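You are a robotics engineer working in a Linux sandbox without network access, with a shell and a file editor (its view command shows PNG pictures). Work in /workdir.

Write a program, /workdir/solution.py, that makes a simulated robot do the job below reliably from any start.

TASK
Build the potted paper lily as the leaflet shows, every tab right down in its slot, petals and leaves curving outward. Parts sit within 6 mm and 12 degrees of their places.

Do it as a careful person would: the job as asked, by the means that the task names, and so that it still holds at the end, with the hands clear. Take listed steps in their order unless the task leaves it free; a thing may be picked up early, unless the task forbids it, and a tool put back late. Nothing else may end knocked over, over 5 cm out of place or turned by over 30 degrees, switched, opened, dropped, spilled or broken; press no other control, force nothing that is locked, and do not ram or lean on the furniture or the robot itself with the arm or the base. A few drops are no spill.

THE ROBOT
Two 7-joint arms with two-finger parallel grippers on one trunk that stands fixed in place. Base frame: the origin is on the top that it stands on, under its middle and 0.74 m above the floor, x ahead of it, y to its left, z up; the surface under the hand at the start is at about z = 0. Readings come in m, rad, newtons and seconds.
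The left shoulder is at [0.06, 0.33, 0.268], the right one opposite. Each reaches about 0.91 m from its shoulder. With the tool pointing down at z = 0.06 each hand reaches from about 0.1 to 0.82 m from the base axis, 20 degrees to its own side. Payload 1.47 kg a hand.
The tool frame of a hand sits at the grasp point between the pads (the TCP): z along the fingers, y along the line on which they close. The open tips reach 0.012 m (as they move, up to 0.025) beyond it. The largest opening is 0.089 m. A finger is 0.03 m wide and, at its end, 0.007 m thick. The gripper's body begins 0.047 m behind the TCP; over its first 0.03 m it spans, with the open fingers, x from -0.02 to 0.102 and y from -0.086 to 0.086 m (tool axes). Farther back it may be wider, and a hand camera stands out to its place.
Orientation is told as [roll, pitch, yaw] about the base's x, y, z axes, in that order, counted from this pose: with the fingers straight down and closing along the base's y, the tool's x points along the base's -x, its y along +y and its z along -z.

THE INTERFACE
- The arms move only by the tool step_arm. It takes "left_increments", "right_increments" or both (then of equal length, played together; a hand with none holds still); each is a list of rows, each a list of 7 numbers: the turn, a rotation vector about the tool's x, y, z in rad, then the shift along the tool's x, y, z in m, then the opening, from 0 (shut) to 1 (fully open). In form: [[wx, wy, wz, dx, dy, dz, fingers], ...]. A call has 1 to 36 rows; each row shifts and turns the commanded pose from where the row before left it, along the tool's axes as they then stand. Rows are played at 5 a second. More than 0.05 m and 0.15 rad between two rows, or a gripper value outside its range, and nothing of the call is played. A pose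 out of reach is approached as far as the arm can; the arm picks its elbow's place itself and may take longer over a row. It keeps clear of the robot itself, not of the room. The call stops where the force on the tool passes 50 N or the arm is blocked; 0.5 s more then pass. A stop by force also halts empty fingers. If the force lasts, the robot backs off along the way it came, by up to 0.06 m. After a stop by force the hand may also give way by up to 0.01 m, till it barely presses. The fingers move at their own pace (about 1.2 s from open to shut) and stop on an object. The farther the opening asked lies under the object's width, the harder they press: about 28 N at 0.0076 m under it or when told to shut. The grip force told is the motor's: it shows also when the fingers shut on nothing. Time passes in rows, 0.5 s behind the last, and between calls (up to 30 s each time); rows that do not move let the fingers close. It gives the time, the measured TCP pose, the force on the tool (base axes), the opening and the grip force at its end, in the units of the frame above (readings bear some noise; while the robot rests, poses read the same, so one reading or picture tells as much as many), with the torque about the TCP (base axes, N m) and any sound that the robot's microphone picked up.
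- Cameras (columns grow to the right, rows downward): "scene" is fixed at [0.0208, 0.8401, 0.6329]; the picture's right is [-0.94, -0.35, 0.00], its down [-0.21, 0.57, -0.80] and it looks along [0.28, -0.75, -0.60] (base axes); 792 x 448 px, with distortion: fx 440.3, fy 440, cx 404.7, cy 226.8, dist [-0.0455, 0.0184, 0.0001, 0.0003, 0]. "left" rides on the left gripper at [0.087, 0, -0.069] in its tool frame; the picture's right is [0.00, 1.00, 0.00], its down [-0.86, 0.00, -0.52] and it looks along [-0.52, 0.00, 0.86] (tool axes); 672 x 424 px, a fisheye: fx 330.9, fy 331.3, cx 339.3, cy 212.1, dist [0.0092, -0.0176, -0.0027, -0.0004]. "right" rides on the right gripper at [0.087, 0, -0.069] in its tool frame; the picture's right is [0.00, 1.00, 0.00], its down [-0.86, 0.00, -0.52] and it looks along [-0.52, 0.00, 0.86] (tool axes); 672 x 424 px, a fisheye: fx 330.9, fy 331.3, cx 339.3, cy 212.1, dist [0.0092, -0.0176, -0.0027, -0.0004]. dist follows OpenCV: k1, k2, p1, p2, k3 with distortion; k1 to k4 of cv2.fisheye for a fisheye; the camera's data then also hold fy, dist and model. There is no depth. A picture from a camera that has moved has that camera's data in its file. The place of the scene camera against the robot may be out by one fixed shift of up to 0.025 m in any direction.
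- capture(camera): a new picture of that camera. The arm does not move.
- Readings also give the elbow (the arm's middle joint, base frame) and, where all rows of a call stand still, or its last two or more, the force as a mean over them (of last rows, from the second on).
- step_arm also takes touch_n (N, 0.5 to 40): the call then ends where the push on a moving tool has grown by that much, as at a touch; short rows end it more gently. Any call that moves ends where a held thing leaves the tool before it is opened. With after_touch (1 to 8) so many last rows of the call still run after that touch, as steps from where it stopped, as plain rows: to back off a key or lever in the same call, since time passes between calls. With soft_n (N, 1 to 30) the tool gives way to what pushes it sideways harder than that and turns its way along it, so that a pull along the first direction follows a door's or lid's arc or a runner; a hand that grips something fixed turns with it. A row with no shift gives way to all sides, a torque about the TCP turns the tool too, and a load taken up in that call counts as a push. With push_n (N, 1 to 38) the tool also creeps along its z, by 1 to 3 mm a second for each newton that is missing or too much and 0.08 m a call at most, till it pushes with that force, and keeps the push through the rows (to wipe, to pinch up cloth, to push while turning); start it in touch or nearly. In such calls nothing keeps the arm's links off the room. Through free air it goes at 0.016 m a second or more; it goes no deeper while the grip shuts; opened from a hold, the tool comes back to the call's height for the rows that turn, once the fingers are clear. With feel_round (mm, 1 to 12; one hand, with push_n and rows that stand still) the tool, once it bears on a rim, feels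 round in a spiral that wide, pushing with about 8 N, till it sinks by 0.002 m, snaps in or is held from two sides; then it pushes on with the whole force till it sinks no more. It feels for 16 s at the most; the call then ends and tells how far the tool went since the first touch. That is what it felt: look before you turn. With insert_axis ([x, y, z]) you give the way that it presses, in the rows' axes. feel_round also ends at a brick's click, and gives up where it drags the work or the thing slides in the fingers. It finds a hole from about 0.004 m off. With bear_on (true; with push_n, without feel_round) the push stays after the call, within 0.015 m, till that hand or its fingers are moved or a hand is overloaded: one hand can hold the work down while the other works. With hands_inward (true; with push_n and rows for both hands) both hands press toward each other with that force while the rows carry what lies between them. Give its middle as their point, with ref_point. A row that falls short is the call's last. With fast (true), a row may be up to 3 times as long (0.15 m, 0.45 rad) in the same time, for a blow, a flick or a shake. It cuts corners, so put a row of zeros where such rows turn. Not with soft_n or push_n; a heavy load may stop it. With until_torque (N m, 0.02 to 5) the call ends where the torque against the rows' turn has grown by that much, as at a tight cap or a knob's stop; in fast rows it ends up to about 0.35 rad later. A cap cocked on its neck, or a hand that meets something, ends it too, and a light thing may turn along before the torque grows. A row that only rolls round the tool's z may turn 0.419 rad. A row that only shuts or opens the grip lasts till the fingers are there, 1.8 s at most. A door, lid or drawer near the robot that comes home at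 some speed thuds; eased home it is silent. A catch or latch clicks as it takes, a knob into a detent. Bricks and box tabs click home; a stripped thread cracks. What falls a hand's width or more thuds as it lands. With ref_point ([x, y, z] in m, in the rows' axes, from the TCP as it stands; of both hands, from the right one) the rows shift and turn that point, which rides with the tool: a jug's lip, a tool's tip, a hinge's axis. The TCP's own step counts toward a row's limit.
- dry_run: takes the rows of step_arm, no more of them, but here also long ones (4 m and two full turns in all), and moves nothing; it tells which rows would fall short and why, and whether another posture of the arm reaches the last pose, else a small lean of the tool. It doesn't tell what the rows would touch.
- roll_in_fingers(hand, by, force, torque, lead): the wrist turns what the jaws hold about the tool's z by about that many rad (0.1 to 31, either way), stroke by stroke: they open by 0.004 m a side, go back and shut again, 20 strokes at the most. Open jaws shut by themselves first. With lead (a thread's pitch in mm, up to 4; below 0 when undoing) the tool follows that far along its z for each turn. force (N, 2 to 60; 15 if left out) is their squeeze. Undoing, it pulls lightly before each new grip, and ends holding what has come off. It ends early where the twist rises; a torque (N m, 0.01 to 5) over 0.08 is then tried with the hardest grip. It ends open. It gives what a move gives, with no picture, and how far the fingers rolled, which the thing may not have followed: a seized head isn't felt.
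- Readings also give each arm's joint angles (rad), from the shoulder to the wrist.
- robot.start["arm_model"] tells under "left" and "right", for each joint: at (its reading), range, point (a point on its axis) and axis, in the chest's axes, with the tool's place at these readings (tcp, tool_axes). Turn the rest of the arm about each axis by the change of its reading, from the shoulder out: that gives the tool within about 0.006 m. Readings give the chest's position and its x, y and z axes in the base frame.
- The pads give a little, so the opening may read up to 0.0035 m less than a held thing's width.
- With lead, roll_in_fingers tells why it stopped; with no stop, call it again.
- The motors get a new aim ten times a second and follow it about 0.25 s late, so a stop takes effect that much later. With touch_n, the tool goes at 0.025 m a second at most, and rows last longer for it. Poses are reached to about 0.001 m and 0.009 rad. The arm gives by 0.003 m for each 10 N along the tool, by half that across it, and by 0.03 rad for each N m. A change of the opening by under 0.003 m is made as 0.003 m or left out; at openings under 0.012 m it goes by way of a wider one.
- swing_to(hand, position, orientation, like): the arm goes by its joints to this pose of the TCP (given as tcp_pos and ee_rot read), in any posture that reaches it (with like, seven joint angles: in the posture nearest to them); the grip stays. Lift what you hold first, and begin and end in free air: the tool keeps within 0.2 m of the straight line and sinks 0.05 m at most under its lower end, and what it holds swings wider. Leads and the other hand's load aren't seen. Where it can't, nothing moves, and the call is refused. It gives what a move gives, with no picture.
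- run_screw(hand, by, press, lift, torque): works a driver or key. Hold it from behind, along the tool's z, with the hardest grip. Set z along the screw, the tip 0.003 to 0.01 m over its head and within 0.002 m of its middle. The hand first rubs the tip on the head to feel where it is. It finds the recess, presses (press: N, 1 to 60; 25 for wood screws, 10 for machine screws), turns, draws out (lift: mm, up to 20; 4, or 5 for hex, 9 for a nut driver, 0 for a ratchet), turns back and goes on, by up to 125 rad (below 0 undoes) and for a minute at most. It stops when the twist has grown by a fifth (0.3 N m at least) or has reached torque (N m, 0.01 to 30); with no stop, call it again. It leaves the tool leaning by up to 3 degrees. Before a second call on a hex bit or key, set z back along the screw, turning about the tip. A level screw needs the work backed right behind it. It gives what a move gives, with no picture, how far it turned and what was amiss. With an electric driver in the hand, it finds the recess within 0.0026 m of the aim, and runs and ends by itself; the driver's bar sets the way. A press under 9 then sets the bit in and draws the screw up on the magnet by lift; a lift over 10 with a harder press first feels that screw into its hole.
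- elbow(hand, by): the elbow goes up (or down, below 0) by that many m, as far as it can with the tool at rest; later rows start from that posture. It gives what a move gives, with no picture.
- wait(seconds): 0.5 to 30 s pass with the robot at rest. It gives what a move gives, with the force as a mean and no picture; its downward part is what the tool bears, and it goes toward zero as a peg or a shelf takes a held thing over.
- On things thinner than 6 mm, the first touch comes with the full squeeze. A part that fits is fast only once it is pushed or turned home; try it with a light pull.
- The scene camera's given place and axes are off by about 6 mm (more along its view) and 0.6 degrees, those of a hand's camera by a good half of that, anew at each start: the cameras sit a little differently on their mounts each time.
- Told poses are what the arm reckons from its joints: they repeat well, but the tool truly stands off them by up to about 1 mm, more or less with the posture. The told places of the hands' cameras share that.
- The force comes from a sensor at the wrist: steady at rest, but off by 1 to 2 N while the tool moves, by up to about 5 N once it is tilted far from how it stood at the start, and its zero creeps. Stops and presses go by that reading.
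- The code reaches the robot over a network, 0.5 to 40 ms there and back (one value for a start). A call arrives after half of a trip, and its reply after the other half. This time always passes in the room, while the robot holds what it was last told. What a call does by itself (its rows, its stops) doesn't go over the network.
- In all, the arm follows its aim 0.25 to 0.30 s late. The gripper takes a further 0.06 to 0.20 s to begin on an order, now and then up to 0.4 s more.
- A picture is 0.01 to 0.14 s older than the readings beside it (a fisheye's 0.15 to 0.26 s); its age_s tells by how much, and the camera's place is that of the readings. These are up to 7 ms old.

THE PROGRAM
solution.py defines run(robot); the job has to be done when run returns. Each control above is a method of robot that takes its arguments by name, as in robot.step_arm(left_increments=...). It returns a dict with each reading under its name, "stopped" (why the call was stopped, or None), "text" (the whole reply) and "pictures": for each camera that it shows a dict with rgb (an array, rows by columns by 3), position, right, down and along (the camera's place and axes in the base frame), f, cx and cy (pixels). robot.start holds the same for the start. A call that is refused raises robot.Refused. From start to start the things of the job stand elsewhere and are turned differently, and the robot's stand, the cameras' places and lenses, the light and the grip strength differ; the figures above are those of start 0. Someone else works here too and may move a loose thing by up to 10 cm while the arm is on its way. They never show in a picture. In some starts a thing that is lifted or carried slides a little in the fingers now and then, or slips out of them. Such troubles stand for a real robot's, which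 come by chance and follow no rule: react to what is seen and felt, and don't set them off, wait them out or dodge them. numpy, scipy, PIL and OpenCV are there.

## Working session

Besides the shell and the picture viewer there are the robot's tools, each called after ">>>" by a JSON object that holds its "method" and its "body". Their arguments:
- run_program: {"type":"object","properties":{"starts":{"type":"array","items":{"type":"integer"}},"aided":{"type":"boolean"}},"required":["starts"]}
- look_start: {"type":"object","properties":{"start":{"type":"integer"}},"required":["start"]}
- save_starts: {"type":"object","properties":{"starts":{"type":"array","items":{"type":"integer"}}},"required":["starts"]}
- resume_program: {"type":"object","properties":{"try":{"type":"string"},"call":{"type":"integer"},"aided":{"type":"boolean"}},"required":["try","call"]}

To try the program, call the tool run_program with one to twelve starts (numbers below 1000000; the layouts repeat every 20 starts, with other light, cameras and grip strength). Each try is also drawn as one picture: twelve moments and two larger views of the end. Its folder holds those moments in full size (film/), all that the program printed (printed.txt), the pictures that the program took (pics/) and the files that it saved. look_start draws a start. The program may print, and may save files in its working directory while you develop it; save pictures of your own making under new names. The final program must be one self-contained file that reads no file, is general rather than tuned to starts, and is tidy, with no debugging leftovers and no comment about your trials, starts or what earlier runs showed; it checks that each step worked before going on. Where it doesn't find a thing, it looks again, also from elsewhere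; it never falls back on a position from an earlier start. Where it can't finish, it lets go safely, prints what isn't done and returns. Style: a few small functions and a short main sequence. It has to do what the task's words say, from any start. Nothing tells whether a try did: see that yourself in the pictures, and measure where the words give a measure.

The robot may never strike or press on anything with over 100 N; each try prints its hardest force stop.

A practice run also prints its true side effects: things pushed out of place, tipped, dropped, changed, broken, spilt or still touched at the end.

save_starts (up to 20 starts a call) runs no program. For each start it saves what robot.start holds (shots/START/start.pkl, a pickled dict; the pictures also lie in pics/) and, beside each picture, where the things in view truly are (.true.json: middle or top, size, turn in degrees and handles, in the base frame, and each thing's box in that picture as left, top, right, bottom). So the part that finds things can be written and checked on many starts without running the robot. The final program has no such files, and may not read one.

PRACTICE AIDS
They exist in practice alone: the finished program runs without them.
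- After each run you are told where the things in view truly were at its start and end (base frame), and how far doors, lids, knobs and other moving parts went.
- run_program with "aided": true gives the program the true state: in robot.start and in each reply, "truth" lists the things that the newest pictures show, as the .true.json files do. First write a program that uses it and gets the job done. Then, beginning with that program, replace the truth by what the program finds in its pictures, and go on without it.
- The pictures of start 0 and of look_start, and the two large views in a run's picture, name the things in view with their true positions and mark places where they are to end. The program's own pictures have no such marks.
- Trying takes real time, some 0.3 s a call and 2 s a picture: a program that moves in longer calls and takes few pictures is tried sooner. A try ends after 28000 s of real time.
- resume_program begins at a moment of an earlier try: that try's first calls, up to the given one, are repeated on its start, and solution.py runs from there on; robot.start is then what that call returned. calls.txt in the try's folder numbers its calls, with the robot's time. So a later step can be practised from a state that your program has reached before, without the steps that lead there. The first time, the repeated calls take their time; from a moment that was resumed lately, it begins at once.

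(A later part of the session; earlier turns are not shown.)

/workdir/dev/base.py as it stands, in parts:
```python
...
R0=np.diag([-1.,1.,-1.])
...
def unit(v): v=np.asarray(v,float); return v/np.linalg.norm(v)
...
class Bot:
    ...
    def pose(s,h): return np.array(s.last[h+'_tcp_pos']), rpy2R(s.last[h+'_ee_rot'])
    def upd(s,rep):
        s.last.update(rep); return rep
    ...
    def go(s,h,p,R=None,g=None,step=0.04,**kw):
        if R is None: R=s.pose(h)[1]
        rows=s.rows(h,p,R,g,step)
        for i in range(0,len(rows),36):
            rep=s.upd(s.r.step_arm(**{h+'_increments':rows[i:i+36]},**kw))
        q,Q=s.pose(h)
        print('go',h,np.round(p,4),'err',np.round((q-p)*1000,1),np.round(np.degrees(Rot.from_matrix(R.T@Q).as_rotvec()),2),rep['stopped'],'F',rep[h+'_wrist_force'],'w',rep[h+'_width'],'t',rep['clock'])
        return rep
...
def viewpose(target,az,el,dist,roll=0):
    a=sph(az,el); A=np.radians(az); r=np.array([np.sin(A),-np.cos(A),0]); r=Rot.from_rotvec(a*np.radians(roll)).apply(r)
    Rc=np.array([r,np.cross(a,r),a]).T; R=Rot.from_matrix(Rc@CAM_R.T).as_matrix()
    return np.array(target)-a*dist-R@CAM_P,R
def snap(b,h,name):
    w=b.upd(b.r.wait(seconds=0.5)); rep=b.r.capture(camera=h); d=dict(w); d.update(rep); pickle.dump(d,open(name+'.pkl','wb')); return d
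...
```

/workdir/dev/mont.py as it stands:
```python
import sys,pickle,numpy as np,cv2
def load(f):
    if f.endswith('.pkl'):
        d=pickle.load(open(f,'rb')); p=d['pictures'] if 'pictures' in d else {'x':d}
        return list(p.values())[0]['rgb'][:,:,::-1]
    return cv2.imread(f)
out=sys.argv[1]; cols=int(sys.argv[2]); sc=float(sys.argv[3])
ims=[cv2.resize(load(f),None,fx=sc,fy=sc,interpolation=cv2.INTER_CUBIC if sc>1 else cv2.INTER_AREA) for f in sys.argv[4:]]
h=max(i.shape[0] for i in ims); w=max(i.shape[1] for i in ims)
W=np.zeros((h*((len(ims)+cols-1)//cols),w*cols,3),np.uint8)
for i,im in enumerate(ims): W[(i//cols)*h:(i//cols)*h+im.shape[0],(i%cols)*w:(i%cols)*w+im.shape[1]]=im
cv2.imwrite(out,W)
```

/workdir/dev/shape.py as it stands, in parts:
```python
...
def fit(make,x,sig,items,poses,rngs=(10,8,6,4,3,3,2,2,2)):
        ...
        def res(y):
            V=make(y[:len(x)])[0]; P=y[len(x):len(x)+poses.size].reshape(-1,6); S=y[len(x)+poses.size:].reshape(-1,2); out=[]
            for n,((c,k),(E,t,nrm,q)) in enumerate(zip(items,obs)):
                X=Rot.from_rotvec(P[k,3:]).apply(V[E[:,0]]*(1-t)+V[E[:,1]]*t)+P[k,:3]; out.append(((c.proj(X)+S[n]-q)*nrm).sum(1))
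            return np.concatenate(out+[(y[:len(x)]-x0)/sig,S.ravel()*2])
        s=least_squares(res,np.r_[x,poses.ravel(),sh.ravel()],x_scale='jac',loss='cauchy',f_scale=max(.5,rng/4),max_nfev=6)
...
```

View /workdir/view/a.png

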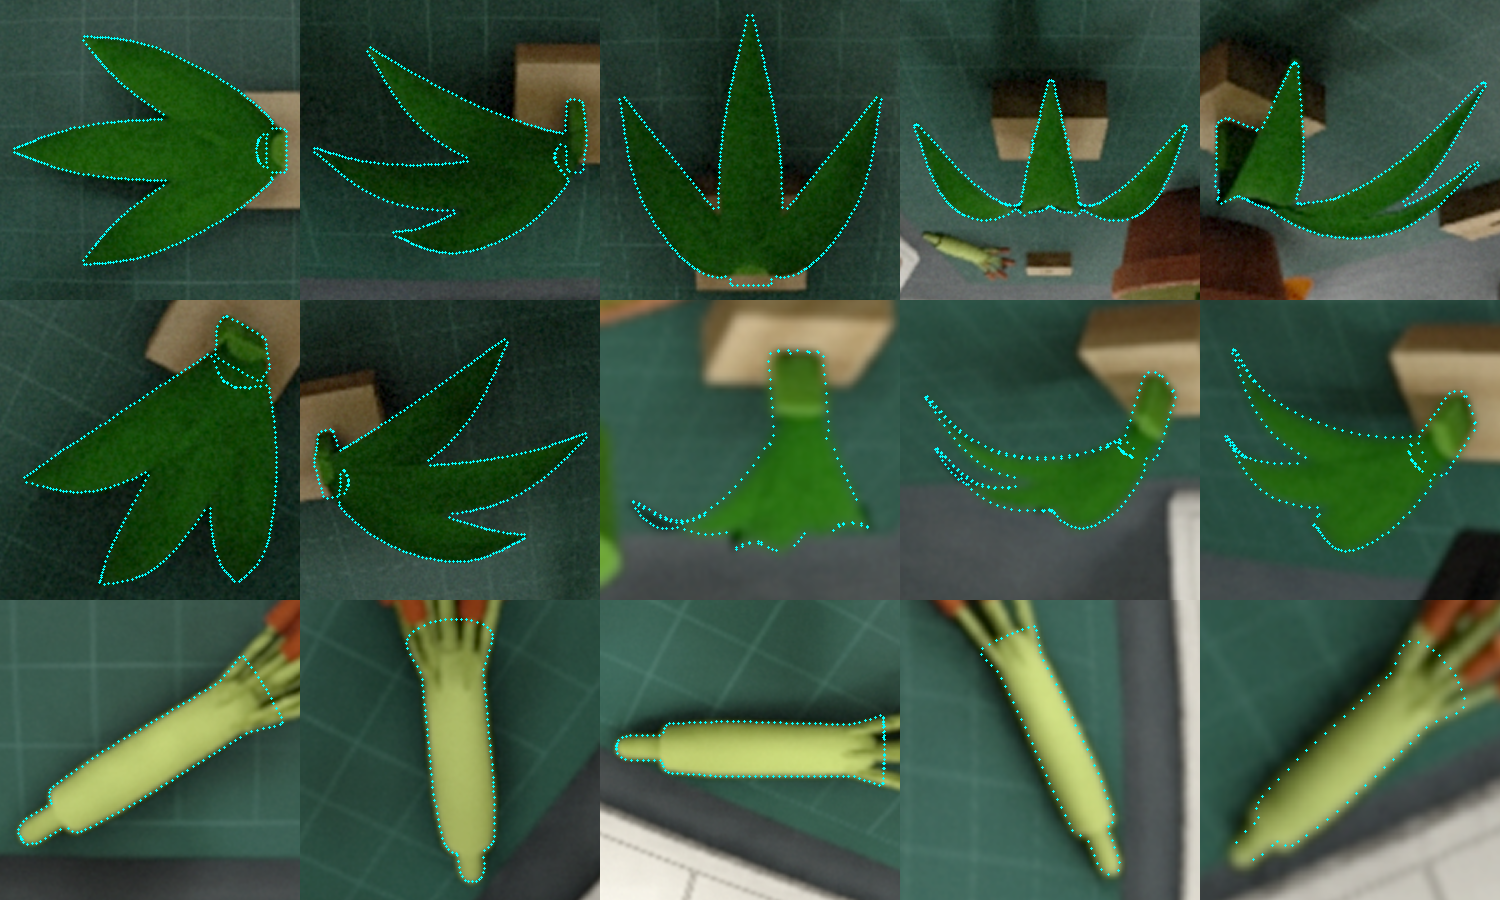

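```bash
cd /workdir
sed -i 's/S.ravel()\*2\])/S.ravel()*1,S.ravel()*1,S.ravel()*1,S.ravel()*1,S.ravel()*1,S.ravel()*1])/' dev/shape.py
cat >> dev/base.py <<'EOF'
def frame(z,y):
    z=unit(z); y=unit(np.array(y)-z*np.dot(z,y)); return np.array([np.cross(y,z),y,z]).T
def near(r,name,p):
    T=[t for t in r.get('truth',[]) if t['name']==name]
    if not T: return None
    t=min(T,key=lambda t:np.linalg.norm(np.array(t['centre'])-p)); return t['centre'],t['yaw'],t['tilt']
def grip(b,h,w,name='lily petal'):
    b.grip[h]=min(1,w/0.089); r=b.upd(b.r.step_arm(**{h+'_increments':[[0,0,0,0,0,0,b.grip[h]]]})); r=b.upd(b.r.wait(seconds=0.5))
    print('grip',w,r[h+'_width'],r[h+'_grasp_force'],r[h+'_wrist_force'],near(r,name,r[h+'_tcp_pos']))
def nudge(b,h,d,n=1,name=None,**kw):
    R=b.pose(h)[1]; r=b.upd(b.r.step_arm(**{h+'_increments':[[0,0,0,*map(float,R.T@np.array(d)/n),b.grip[h]]]*n},**kw))
    if name: print('nudge',np.round(np.array(d)*1000,1),r[h+'_tcp_pos'],r[h+'_ee_rot'],r[h+'_wrist_force'],r[h+'_torque'],r[h+'_width'],near(r,name,r[h+'_tcp_pos']),r['stopped'])
    return r
def yawR(a): return Rot.from_rotvec([0,0,np.radians(a)]).as_matrix()@R0
EOF
cat > dev/e4.py <<'EOF'
def run(robot):
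    b=Bot(robot); rng=np.random.default_rng(0)
    b.go('right',[0.35,-0.25,0.35])
    b.go('left',[0.302,0.305,0.2]); grip(b,'left',0.05)
    b.go('left',[0.302,0.305,0.097]); grip(b,'left',0.031)
    b.go('left',[0.302,0.305,0.13],step=0.005); b.go('left',[0.42,0.35,0.17]); snap(b,'left','hand0')
    b.go('left',[0.42,0.35,0.3]); b.go('left',[0.33,0.1,0.30])
    for k,(az,el,d,tz) in enumerate([(270,0,.2,.245),(235,10,.2,.245),(315,10,.2,.245),(270,0,.3,.36)]):
        p,R=viewpose([.31,.1,tz],az,el,d); b.go('right',p,R); snap(b,'right',f'side{k}'); snap(b,'left',f'own{k}')
    for k,a in enumerate((-90,-135,-180)):
        b.go('left',[0.33,0.1,0.30],yawR(a)); snap(b,'right',f'side{k+4}'); snap(b,'left',f'own{k+4}')
    b.go('left',[0.33,0.1,0.30],yawR(-90)); b.go('left',[0.33,0.1,0.30],yawR(0))
    b.go('right',[0.35,-0.25,0.35],R0)
    b.go('left',[0.42,0.35,0.3]); b.go('left',[0.42,0.35,0.12])
    log=[]
    for i in range(60):
        d=rng.normal(size=3)*(.0003 if i<30 else .001)
        r=nudge(b,'left',d); log.append([*d,*r['left_tcp_pos'],*r['left_ee_rot'],*r['left_joint angles']])
    np.save('fine.npy',log)
    b.go('left',[0.42,0.35,0.099])
    for i in range(9): nudge(b,'left',[0,0,-.001],3,'lily petal')
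    snap(b,'left','press'); nudge(b,'left',[0,0,.01],3,'lily petal'); grip(b,'left',0.0); nudge(b,'left',[0,0,-.008],3,'lily petal')
    for i in range(6): nudge(b,'left',[0,0,-.001],3,'lily petal')
    nudge(b,'left',[0,0,.05],3,'lily petal')
    b.go('left',[0.42,0.45,0.3])
    S='leaf spray'
    for k,(x,z,w) in enumerate([(.005,.062,.05),(.05,.06,.089),(.061,.068,.022)]):
        grip(b,'right',w,S); b.go('right',[.41,-.075-x,.2],yawR(-45)); b.go('right',[.41,-.075-x,.15],yawR(-90)); snap(b,'right',f'sp{k}a'); b.go('right',[.41,-.075-x,z],step=.01)
        grip(b,'right',0,S); snap(b,'right',f'sp{k}b'); nudge(b,'right',[0,0,.008],4,S); nudge(b,'right',[0,0,-.008],4,S); grip(b,'right',w,S); b.go('right',[.41,-.075-x,.2])
EOF
cat dev/base.py dev/e4.py > solution.py
```

```text
(no output)
```

>>> {"method": "run_program", "body": {"starts": [0], "aided": true}}

```text
start 0: the program ran to its end; ended at 195 s after 185 calls; force stops 0; side effects: lily petal is still touched; pressed on wallx- with the arm or base; picture: runs/005_start0/film.png
truly, at the start (base frame, m): leaf spray middle [0.41, -0.116, 0.035], turned -90.0 degrees; stamen bunch middle [0.475, 0.177, 0.019], turned 124.0 degrees; lily petal middle [0.178, 0.166, 0.01], turned -7.0 degrees; lily petal middle [0.3, 0.305, 0.048], turned 0.0 degrees; lily petal middle [0.254, 0.471, 0.008], turned -115.0 degrees; lily petal middle [0.198, -0.087, 0.016], turned -7.0 degrees; lily petal middle [0.3, -0.155, 0.048], turned 0.0 degrees; lily petal middle [0.146, -0.2, 0.008], turned -5.0 degrees; lily leaflet middle [0.635, 0.075, 0.133], turned -90.0 degrees; lily pot middle [0.315, 0.075, 0.065], turned -90.0 degrees; lily project board middle [0.36, 0.075, 0.012], turned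 -90.0 degrees
truly, at the end (base frame, m): leaf spray middle [0.409, -0.128, 0.038], turned -90.0 degrees; stamen bunch middle [0.475, 0.167, 0.019], turned 124.0 degrees; lily petal middle [0.179, 0.166, 0.01], turned -8.0 degrees; lily petal middle [0.416, 0.45, 0.251], turned 0.0 degrees; lily petal middle [0.254, 0.471, 0.008], turned -115.0 degrees; lily petal middle [0.2, -0.092, 0.015], turned -15.0 degrees; lily petal middle [0.299, -0.164, 0.048], turned 0.0 degrees; lily petal middle [0.146, -0.2, 0.008], turned -5.0 degrees; lily pot middle [0.315, 0.066, 0.065], turned -90.0 degrees; lily project board middle [0.36, 0.065, 0.012], turned -90.0 degrees; lily leaflet middle [0.635, 0.075, 0.133], turned -90.0 degrees
34], -90.0, 9) None
nudge [ 0.  0. -8.] [0.4081, -0.0719, 0.0683] [0.003, 0.024, -1.564] [-0.2, 1.2, 0.7] [0.0, -0.04, 0.0] 0.0 ([0.41, -0.127, 0.036], -90.0, 6) stopped in row 4 (right hand): the held thing left the tool; the commanded pose is now the measured one
grip 0.05 0.0504 0.1 [0.2, 0.2, -0.1] ([0.408, -0.127, 0.037], -90.0, 6)
go right [ 0.41 -0.08  0.2 ] err [-0.4  0.7 -0.3] [-0.11  0.11  0.  ] None F [-0.3, 0.3, -0.2] w 0.0504 t 154.5
grip 0.089 0.0889 0.1 [-0.1, 0.4, 0.2] ([0.408, -0.127, 0.037], -90.0, 6)
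go right [ 0.41  -0.125  0.2  ] err [ 0.6 -0.3 -0.4] [ 0.11  0.23 -0.08] None F [0.0, 0.8, -0.2] w 0.0889 t 158.6
go right [ 0.41  -0.125  0.15 ] err [-0.2  0.2 -0.2] [ 0.11 -0.23  0.01] None F [-0.1, 0.3, 0.0] w 0.0889 t 160.5
go right [ 0.41  -0.125  0.06 ] err [-0.6  0.8 -0.3] [ 0.06 -0.    0.  ] None F [0.2, -0.1, 0.2] w 0.0889 t 164.1
grip 0 0.068 27.2 [-1.4, 0.1, -0.2] ([0.409, -0.126, 0.038], -88.0, 4)
nudge [0. 0. 8.] [0.409, -0.1237, 0.0678] [-0.003, 0.0, -1.564] [-2.8, 2.2, -2.1] [-0.07, 0.12, 0.09] 0.068 ([0.409, -0.126, 0.045], -88.0, 3) None
nudge [ 0.  0. -8.] [0.4093, -0.1256, 0.0606] [-0.002, -0.003, -1.566] [-2.9, -1.5, 1.6] [-0.1, 0.1, 0.06] 0.0669 ([0.41, -0.128, 0.04], -88.0, 8) None
grip 0.089 0.0884 0.0 [0.0, -0.1, -0.1] ([0.41, -0.128, 0.038], -90.0, 9)
go right [ 0.41  -0.125  0.2  ] err [-1.2  0.1 -0.8] [-0.17  0.11 -0.06] None F [0.1, 0.3, -0.2] w 0.0884 t 174.1
grip 0.022 0.0216 0.0 [0.1, 0.3, -0.1] ([0.41, -0.128, 0.038], -90.0, 9)
go right [ 0.41  -0.136  0.2  ] err [ 0.7 -0.2  0.1] [-0.17  0.11  0.03] None F [0.0, 0.1, -0.1] w 0.0216 t 178.5
go right [ 0.41  -0.136  0.15 ] err [-1.1 -0.1 -0.2] [ 0.   -0.29  0.18] None F [0.2, -0.1, 0.0] w 0.0216 t 180.4
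go right [ 0.41  -0.136  0.068] err [ 2.6 -2.4 11.9] [ 0.17  0.   -0.  ] None F [-5.3, -17.0, 30.0] w 0.0323 t 184.3
grip 0 0.0 22.6 [-9.3, -18.8, 34.5] ([0.412, -0.131, 0.028], -91.0, 23)
nudge [0. 0. 8.] [0.4118, -0.1377, 0.0839] [0.0, 0.005, -1.568] [-1.7, -1.6, 7.3] [0.04, 0.1, 0.04] 0.0 ([0.413, -0.13, 0.031], -91.0, 20) stopped in row 1 (right hand): the held thing left the tool; the commanded pose is now the measured one
nudge [ 0.  0. -8.] [0.4132, -0.1398, 0.0817] [0.004, 0.007, -1.568] [-3.4, -9.9, 21.1] [0.04, 0.16, 0.14] 0.0 ([0.413, -0.131, 0.029], -92.0, 24) None
grip 0.022 0.022 0.1 [0.5, -0.1, 2.1] ([0.409, -0.13, 0.034], -91.0, 16)
go right [ 0.41  -0.136  0.2  ] err [ -1.1   2.2 -12.9] [ 0.11 -0.86  0.29] None F [0.0, 0.2, -0.3] w 0.022 t 194.8
```

```bash
cd /workdir; R=runs/005_start0; head -58 $R/printed.txt | cut -c1-230 | sed 's/stopped in row/STOP/' ; python3 dev/mont.py view/a.png 3 0.8 $R/hand0.pkl $R/side?.pkl $R/own3.pkl
```

```text
go right [ 0.35 -0.25  0.35] err [-0.2  0.1 -0.1] [-0.11  0.    0.  ] None F [-0.1, 0.2, -0.4] w 0.0889 t 2.1
go left [0.302 0.305 0.2  ] err [0.2 0.2 0.3] [ 0.11 -0.11  0.  ] None F [-0.1, 0.1, 0.0] w 0.0889 t 3.5
grip 0.05 0.0499 0.1 [0.1, -0.1, 0.2] ([0.3, 0.305, 0.048], 0.0, 4)
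go left [0.302 0.305 0.097] err [-0.4  0.3  0. ] [ 0.    0.23 -0.  ] None F [-0.2, -0.2, 0.0] w 0.0499 t 6.9
grip 0.031 0.0343 10.1 [0.0, 0.0, 0.0] ([0.3, 0.305, 0.048], 0.0, 4)
go left [0.302 0.305 0.13 ] err [ 1.   0.4 -0.5] [0. 0. 0.] None F [-0.3, -0.5, 0.5] w 0.0343 t 11.5
go left [0.42 0.35 0.17] err [-0.4 -0.2  0.8] [-0.   -0.11  0.11] None F [0.2, -0.3, -0.3] w 0.0343 t 12.8
go left [0.42 0.35 0.3 ] err [-0.3 -0.1 -0.6] [-0.11  0.    0.  ] None F [-0.4, -0.1, 0.1] w 0.0343 t 15.2
go left [0.33 0.1  0.3 ] err [1.2 0.2 0.9] [ 0.11 -0.   -0.  ] None F [0.0, 0.1, 0.1] w 0.0343 t 17.9
go right [0.31   0.004  0.2838] err [  32.7 -112.2   32.7] [23.   21.48 38.22] STOP 10 (right hand): the arm was blocked (forearm on something outside); the commanded pose is now the measured one F [0.1, 0.1, 0.1] w 0.08
go right [0.2597 0.0281 0.2999] err [-0.3  0.3 -0.7] [ 0.05 -0.18 -0.15] None F [0.0, 0.3, -0.1] w 0.0889 t 26.6
go right [0.3721 0.0379 0.2999] err [-57.1  -5.1   0.9] [30.47  0.11 26.88] None F [0.2, 0.2, 0.3] w 0.0889 t 31.3
go right [ 0.31   -0.096   0.3988] err [  0.6  70.9 -51.9] [-1.77  5.7  -0.99] None F [0.3, 0.3, 0.1] w 0.0889 t 35.2
go left [0.33 0.1  0.3 ] err [-0.3 -0.2  0. ] [0.17 0.17 0.13] None F [0.0, -0.2, -0.2] w 0.0343 t 41.1
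go left [0.33 0.1  0.3 ] err [-1.5 -0.4  0.5] [  0.    0.  -24.3] None F [-0.4, -0.2, 0.0] w 0.0343 t 44.5
go left [0.33 0.1  0.3 ] err [-2.3 -0.5 -0.7] [-3.000e-02 -5.000e-02 -6.942e+01] None F [0.0, 0.0, -0.3] w 0.0343 t 48.0
go left [0.33 0.1  0.3 ] err [ 0.3  0.2 -0.2] [0.23 0.4  0.13] None F [0.0, -0.3, -0.2] w 0.0343 t 51.2
go left [0.33 0.1  0.3 ] err [ 0.  -0.1  0. ] [ 0.12 -0.23  0.29] None F [0.1, -0.1, -0.2] w 0.0343 t 54.3
go right [ 0.35 -0.25  0.35] err [-28.3 157.   -0.8] [-29.87 -28.27 -58.61] STOP 6 (right hand): the arm was blocked (upper arm on something outside); the commanded pose is now the measured one F [0.1, 0.2, 0.1] w 0.0889
go left [0.42 0.35 0.3 ] err [ 0.8 -1.  -0.4] [0. 0. 0.] None F [-0.4, 0.0, -0.2] w 0.0343 t 59.5
go left [0.42 0.35 0.12] err [-0.3  0.6  0.3] [-0.   -0.   -0.11] None F [0.0, -0.2, 0.0] w 0.0343 t 61.8
go left [0.42  0.35  0.099] err [-0.4 -0.5  0.2] [-0.   -0.   -0.11] None F [-0.3, 0.1, 0.5] w 0.0343 t 106.4
nudge [ 0.  0. -1.] [0.4195, 0.3497, 0.0981] [-0.002, -0.005, -0.009] [-0.1, 0.0, 0.0] [0.01, -0.02, 0.01] 0.0343 ([0.418, 0.35, 0.049], 0.0, 4) None
nudge [ 0.  0. -1.] [0.4198, 0.3497, 0.097] [-0.002, -0.004, -0.009] [0.0, 0.0, 0.2] [0.01, 0.0, 0.01] 0.0343 ([0.418, 0.35, 0.048], 0.0, 4) None
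nudge [ 0.  0. -1.] [0.4198, 0.3496, 0.097] [-0.002, -0.005, -0.009] [0.1, 0.1, 0.1] [0.0, 0.01, 0.01] 0.0343 ([0.418, 0.35, 0.048], 0.0, 4) None
nudge [ 0.  0. -1.] [0.4195, 0.3496, 0.0959] [-0.002, -0.005, -0.009] [-0.2, -0.1, -0.1] [0.03, -0.03, 0.02] 0.0343 ([0.418, 0.35, 0.047], 0.0, 4) None
nudge [ 0.  0. -1.] [0.4198, 0.3497, 0.0956] [-0.002, -0.005, -0.007] [1.0, -0.1, 2.1] [0.03, -0.02, 0.02] 0.0343 ([0.419, 0.35, 0.047], 0.0, 4) None
nudge [ 0.  0. -1.] [0.4207, 0.3495, 0.0953] [-0.002, -0.005, -0.007] [1.7, -0.6, 4.1] [0.07, -0.01, 0.02] 0.0343 ([0.419, 0.35, 0.046], 0.0, 5) None
nudge [ 0.  0. -1.] [0.4206, 0.3494, 0.0951] [-0.002, -0.007, -0.007] [2.0, -0.3, 4.4] [0.1, -0.01, 0.0] 0.0343 ([0.419, 0.35, 0.046], 0.0, 5) None
nudge [ 0.  0. -1.] [0.4209, 0.3495, 0.0945] [-0.002, -0.007, -0.007] [2.8, 0.0, 5.7] [0.03, -0.01, 0.01] 0.0343 ([0.419, 0.35, 0.045], 0.0, 6) None
nudge [ 0.  0. -1.] [0.4213, 0.3495, 0.094] [-0.002, -0.007, -0.007] [2.8, -0.1, 5.7] [0.03, -0.01, 0.02] 0.0343 ([0.419, 0.35, 0.045], 0.0, 6) None
nudge [ 0.  0. 10.] [0.4192, 0.3493, 0.1009] [-0.002, -0.004, -0.009] [0.1, 0.0, -0.1] [0.01, 0.01, 0.01] 0.0343 ([0.417, 0.349, 0.052], 0.0, 6) None
grip 0.0 0.0341 25.8 [0.1, -0.1, -0.2] ([0.417, 0.35, 0.052], 0.0, 6)
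nudge [ 0.  0. -8.] [0.42, 0.3494, 0.0939] [-0.002, -0.005, -0.009] [1.2, -0.1, 3.2] [0.03, 0.06, 0.01] 0.0341 ([0.417, 0.35, 0.045], 0.0, 7) None
nudge [ 0.  0. -1.] [0.4205, 0.3495, 0.0935] [-0.002, -0.005, -0.007] [1.0, -0.4, 4.0] [0.02, -0.03, 0.02] 0.0341 ([0.417, 0.35, 0.044], 0.0, 7) None
nudge [ 0.  0. -1.] [0.4207, 0.3494, 0.0934] [-0.002, -0.005, -0.007] [1.4, -0.1, 4.5] [0.04, -0.02, 0.01] 0.0341 ([0.417, 0.35, 0.044], 0.0, 8) None
nudge [ 0.  0. -1.] [0.421, 0.3494, 0.093] [-0.002, -0.007, -0.007] [2.6, -0.1, 5.9] [0.04, 0.03, 0.01] 0.0341 ([0.417, 0.35, 0.044], 0.0, 8) None
nudge [ 0.  0. -1.] [0.4214, 0.3495, 0.0923] [-0.002, -0.007, -0.007] [2.6, -0.2, 5.6] [0.02, 0.02, 0.02] 0.0341 ([0.417, 0.35, 0.043], 0.0, 9) None
nudge [ 0.  0. -1.] [0.4218, 0.3497, 0.0916] [-0.002, -0.009, -0.005] [3.8, 0.0, 7.5] [-0.01, -0.01, 0.02] 0.0341 ([0.417, 0.35, 0.042], 0.0, 10) None
nudge [ 0.  0. -1.] [0.4216, 0.3497, 0.0913] [-0.002, -0.009, -0.007] [3.5, 0.0, 7.2] [-0.01, -0.01, 0.02] 0.0341 ([0.417, 0.35, 0.042], 0.0, 10) None
nudge [ 0.  0. 50.] [0.4194, 0.3495, 0.1378] [-0.002, -0.005, -0.009] [-0.3, 0.0, -0.2] [0.01, -0.05, 0.0] 0.0341 ([0.415, 0.35, 0.089], 0.0, 10) None
go left [0.42 0.45 0.3 ] err [0.6 0.  0.2] [-0.    0.06 -0.  ] None F [-0.3, -0.1, -0.2] w 0.0341 t 131.5
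grip 0.05 0.0499 0.1 [0.2, 0.2, -0.2] ([0.41, -0.116, 0.035], -90.0, 4)
go right [ 0.41 -0.08  0.2 ] err [-0.2  0.4  0. ] [ 0.23 -0.   -0.02] None F [0.2, 0.0, 0.1] w 0.0499 t 137.3
go right [ 0.41 -0.08  0.15] err [ 0.4 -0.3  0.4] [-0.4   0.11  0.18] None F [-0.1, 0.3, -0.1] w 0.0499 t 139.3
go right [ 0.41  -0.08   0.062] err [-0.6  0.3  0.4] [0.06 0.06 0.  ] None F [-0.3, 0.2, 0.1] w 0.0499 t 142.6
grip 0 0.024 22.4 [0.7, 14.6, 1.9] ([0.409, -0.118, 0.032], -90.0, 9)
nudge [0. 0. 8.] [0.4084, -0.0761, 0.0698] [0.003, 0.012, -1.568] [-0.4, 8.5, -3.6] [0.22, 0.04, -0.01] 0.0172 ([0.409, -0.127, 0.034], -90.0, 9) None
nudge [ 0.  0. -8.] [0.4081, -0.0719, 0.0683] [0.003, 0.024, -1.564] [-0.2, 1.2, 0.7] [0.0, -0.04, 0.0] 0.0 ([0.41, -0.127, 0.036], -90.0, 6) STOP 4 (right hand): the held thing left the tool; the commanded pose is now t
grip 0.05 0.0504 0.1 [0.2, 0.2, -0.1] ([0.408, -0.127, 0.037], -90.0, 6)
go right [ 0.41 -0.08  0.2 ] err [-0.4  0.7 -0.3] [-0.11  0.11  0.  ] None F [-0.3, 0.3, -0.2] w 0.0504 t 154.5
grip 0.089 0.0889 0.1 [-0.1, 0.4, 0.2] ([0.408, -0.127, 0.037], -90.0, 6)
go right [ 0.41  -0.125  0.2  ] err [ 0.6 -0.3 -0.4] [ 0.11  0.23 -0.08] None F [0.0, 0.8, -0.2] w 0.0889 t 158.6
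go right [ 0.41  -0.125  0.15 ] err [-0.2  0.2 -0.2] [ 0.11 -0.23  0.01] None F [-0.1, 0.3, 0.0] w 0.0889 t 160.5
go right [ 0.41  -0.125  0.06 ] err [-0.6  0.8 -0.3] [ 0.06 -0.    0.  ] None F [0.2, -0.1, 0.2] w 0.0889 t 164.1
grip 0 0.068 27.2 [-1.4, 0.1, -0.2] ([0.409, -0.126, 0.038], -88.0, 4)
nudge [0. 0. 8.] [0.409, -0.1237, 0.0678] [-0.003, 0.0, -1.564] [-2.8, 2.2, -2.1] [-0.07, 0.12, 0.09] 0.068 ([0.409, -0.126, 0.045], -88.0, 3) None
nudge [ 0.  0. -8.] [0.4093, -0.1256, 0.0606] [-0.002, -0.003, -1.566] [-2.9, -1.5, 1.6] [-0.1, 0.1, 0.06] 0.0669 ([0.41, -0.128, 0.04], -88.0, 8) None
```

View /workdir/view/a.png

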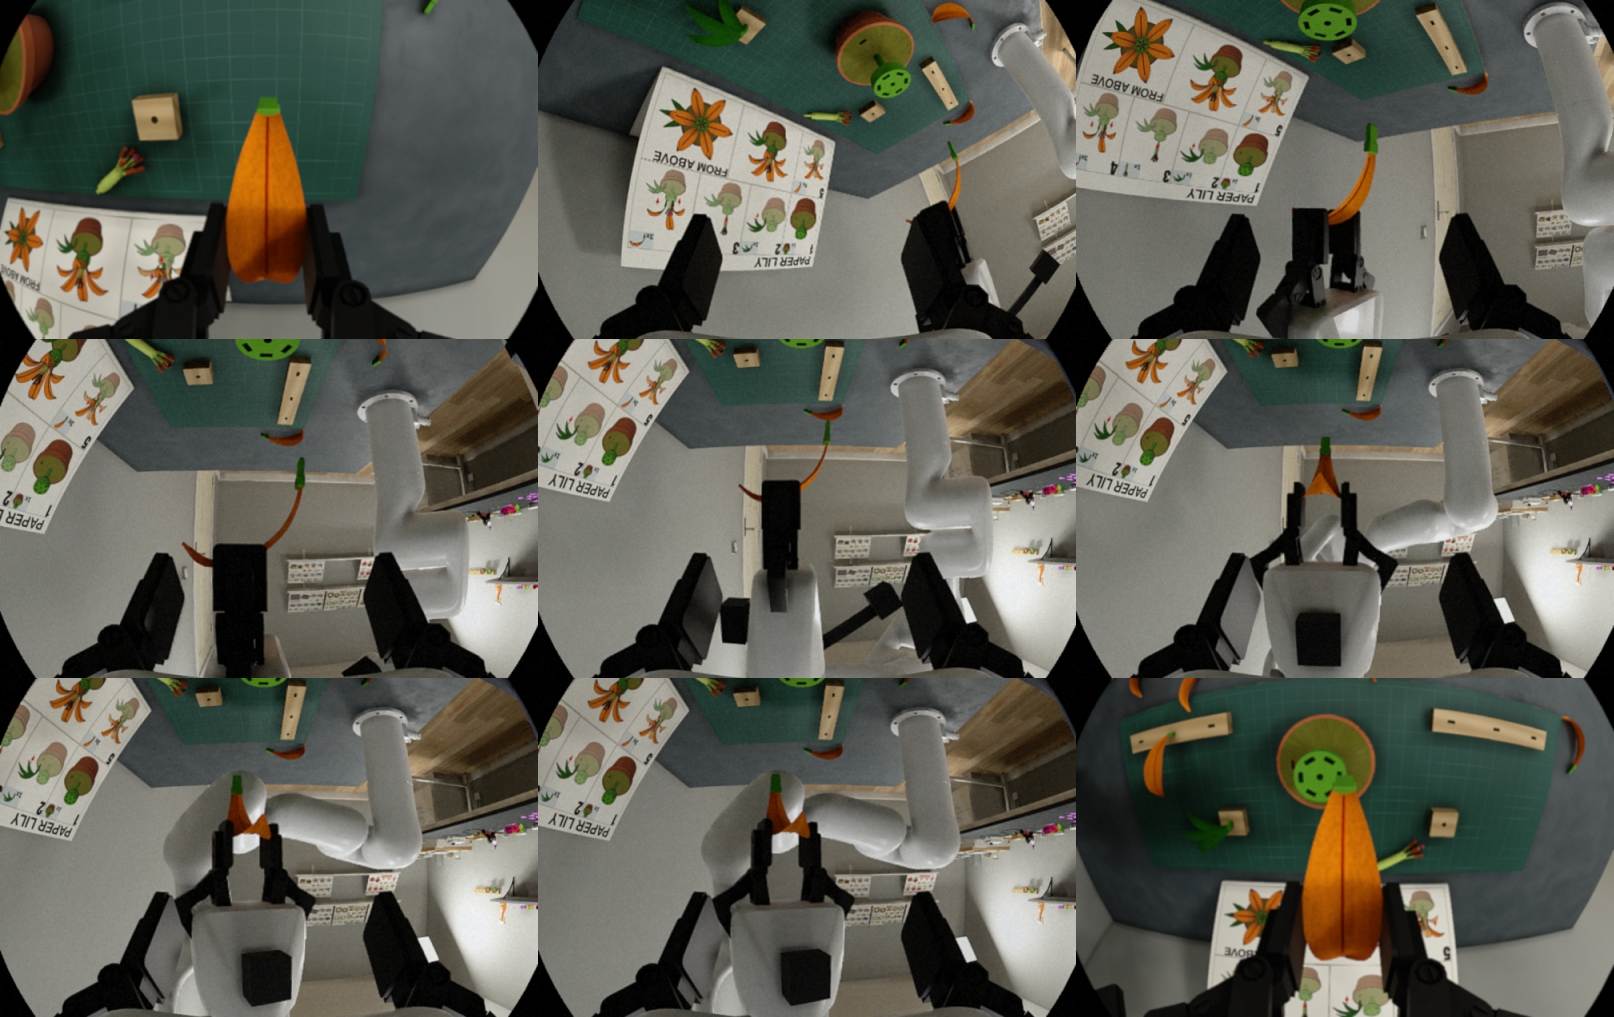

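```bash
cd /workdir; cat > dev/t.py <<'EOF'
import pickle,numpy as np,cv2
np.set_printoptions(precision=3,suppress=True,linewidth=170)
def onz(s,uv):
    p=pickle.load(open(f'shots/{s}/start.pkl','rb'))['pictures']['scene']
    K=np.array([[p['f'],0,p['cx']],[0,p['fy'],p['cy']],[0,0,1]]); m=cv2.undistortPoints(np.array(uv,float).reshape(-1,1,2),K,np.array(p['dist'])).reshape(-1,2)
    d=m[:,:1]*p['right']+m[:,1:]*p['down']+p['along']; return (p['position']-d*(p['position'][2]/d[:,2:]))[:,:2].ravel()
for s,uv in {6:[(212,83),(654,123),(727,413),(82,321)],7:[(478,50),(702,175)],8:[(420,55)],9:[(110,16)],12:[(737,263),(112,189)],14:[(787,245)],15:[(751,75),(226,34)],16:[(729,210)],0:[(366,99)],11:[(40,287)],3:[(618,155)],5:[(345,181)],17:[(738,163)],13:[(790,390)]}.items(): print(s,onz(s,uv))
L=np.load('runs/005_start0/fine.npy'); cmd=np.cumsum(L[:,:3],0); e=(L[:,3:6]-cmd); e-=e.mean(0)
print(np.c_[L[:,:3]*1000,e*1000,L[:,6:9]*1000,L[:,9:]][::3])
print(e[:30].std(0)*1000,e[30:].std(0)*1000)
EOF
python3 dev/t.py; python3 dev/mont.py view/a.png 2 0.8 shots/18/pics/000_scene.png shots/19/pics/000_scene.png runs/005_start0/sp1a.pkl runs/005_start0/sp1b.pkl runs/005_start0/sp2a.pkl runs/005_start0/sp0b.pkl
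```

```text
6 [ 0.756  0.759  0.758 -0.656 -0.031 -0.637 -0.025  0.754]
7 [ 0.728 -0.751 -0.064 -0.762]
8 [ 0.727 -0.652]
9 [0.692 0.786]
12 [ 0.734 -0.549 -0.07   0.862]
14 [ 0.749 -0.742]
15 [ 0.821 -0.824  0.683  0.587]
16 [ 0.708 -0.748]
0 [ 0.742 -0.664]
11 [0.745 0.755]
3 [-0.034 -0.512]
5 [ 0.72  -0.576]
17 [-0.093 -0.767]
13 [ 0.752 -0.591]
[[ 0.038 -0.04   0.192  0.186  0.077 -0.2   -2.    -5.    -9.     1.614 -1.744 -1.218  2.456 -1.407  1.922 -2.224]
 [-0.38  -0.187  0.012  0.143  0.041 -0.11  -2.    -5.    -9.     1.599 -1.7   -1.23   2.457 -1.389  1.88  -2.229]
 [ 0.123  0.313 -0.039 -0.063 -0.443  0.397 -2.    -5.    -9.     1.597 -1.7   -1.23   2.461 -1.388  1.88  -2.227]
 [-0.277 -0.137  0.066  0.432  0.465  0.449 -2.    -5.    -9.     1.597 -1.7   -1.232  2.457 -1.389  1.88  -2.229]
 [-0.196 -0.039  0.235  0.069 -0.197  0.055 -2.    -5.    -9.     1.595 -1.7   -1.232  2.461 -1.388  1.88  -2.229]
 [-0.094  0.437  0.588  0.112  0.109 -0.367 -2.    -5.    -9.     1.599 -1.696 -1.229  2.456 -1.386  1.88  -2.229]
 [-0.387  0.119  0.129  0.02   0.497  0.5   -2.    -5.    -9.     1.595 -1.696 -1.227  2.456 -1.382  1.88  -2.232]
 [-0.149  0.099 -0.078  0.491  0.204 -0.146 -2.    -5.    -9.     1.599 -1.695 -1.229  2.456 -1.382  1.878 -2.229]
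 [ 0.301 -0.185  0.547  0.476 -0.022  0.013 -2.    -5.    -9.     1.599 -1.693 -1.225  2.454 -1.381  1.88  -2.229]
 [-0.19  -0.113 -0.327 -0.153  0.489 -0.197 -2.    -5.    -9.     1.593 -1.695 -1.225  2.459 -1.379  1.88  -2.231]
 [-0.287  1.574 -0.433 -0.27  -0.248 -0.345 -2.    -5.    -9.     1.59  -1.695 -1.225  2.459 -1.379  1.88  -2.234]
 [-1.402  0.503  0.99   0.106 -0.115 -0.025 -2.    -5.    -9.     1.587 -1.693 -1.222  2.463 -1.374  1.88  -2.234]
 [-2.25   0.386 -0.582 -0.1   -0.314  0.062 -2.    -5.    -9.     1.58  -1.691 -1.216  2.475 -1.367  1.88  -2.227]
 [ 0.726  0.844  1.165  0.371 -0.024  0.574 -2.    -5.    -7.     1.588 -1.684 -1.21   2.464 -1.36   1.88  -2.227]
 [-1.423  0.258 -0.569 -0.267 -0.091 -0.063 -2.    -4.    -9.     1.576 -1.686 -1.213  2.475 -1.36   1.878 -2.229]
 [ 1.042  1.402  1.15  -0.138  0.027 -0.268 -2.    -4.    -9.     1.578 -1.7   -1.206  2.471 -1.363  1.892 -2.232]
 [ 0.319 -0.359 -1.902 -0.116  0.386  0.311 -2.    -4.    -9.     1.569 -1.7   -1.208  2.477 -1.363  1.892 -2.236]
 [-0.511 -0.012 -1.485  0.192 -0.382  0.266 -2.    -4.    -9.     1.569 -1.7   -1.211  2.48  -1.365  1.888 -2.232]
 [-0.53  -0.236  1.816  0.62  -0.253 -0.167 -2.    -4.    -9.     1.562 -1.7   -1.21   2.487 -1.361  1.887 -2.232]
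 [ 0.048  0.917  0.371 -0.225 -0.174  0.482 -2.    -5.    -9.     1.559 -1.698 -1.21   2.484 -1.361  1.887 -2.238]]
[0.294 0.297 0.358] [0.343 0.267 0.283]
```

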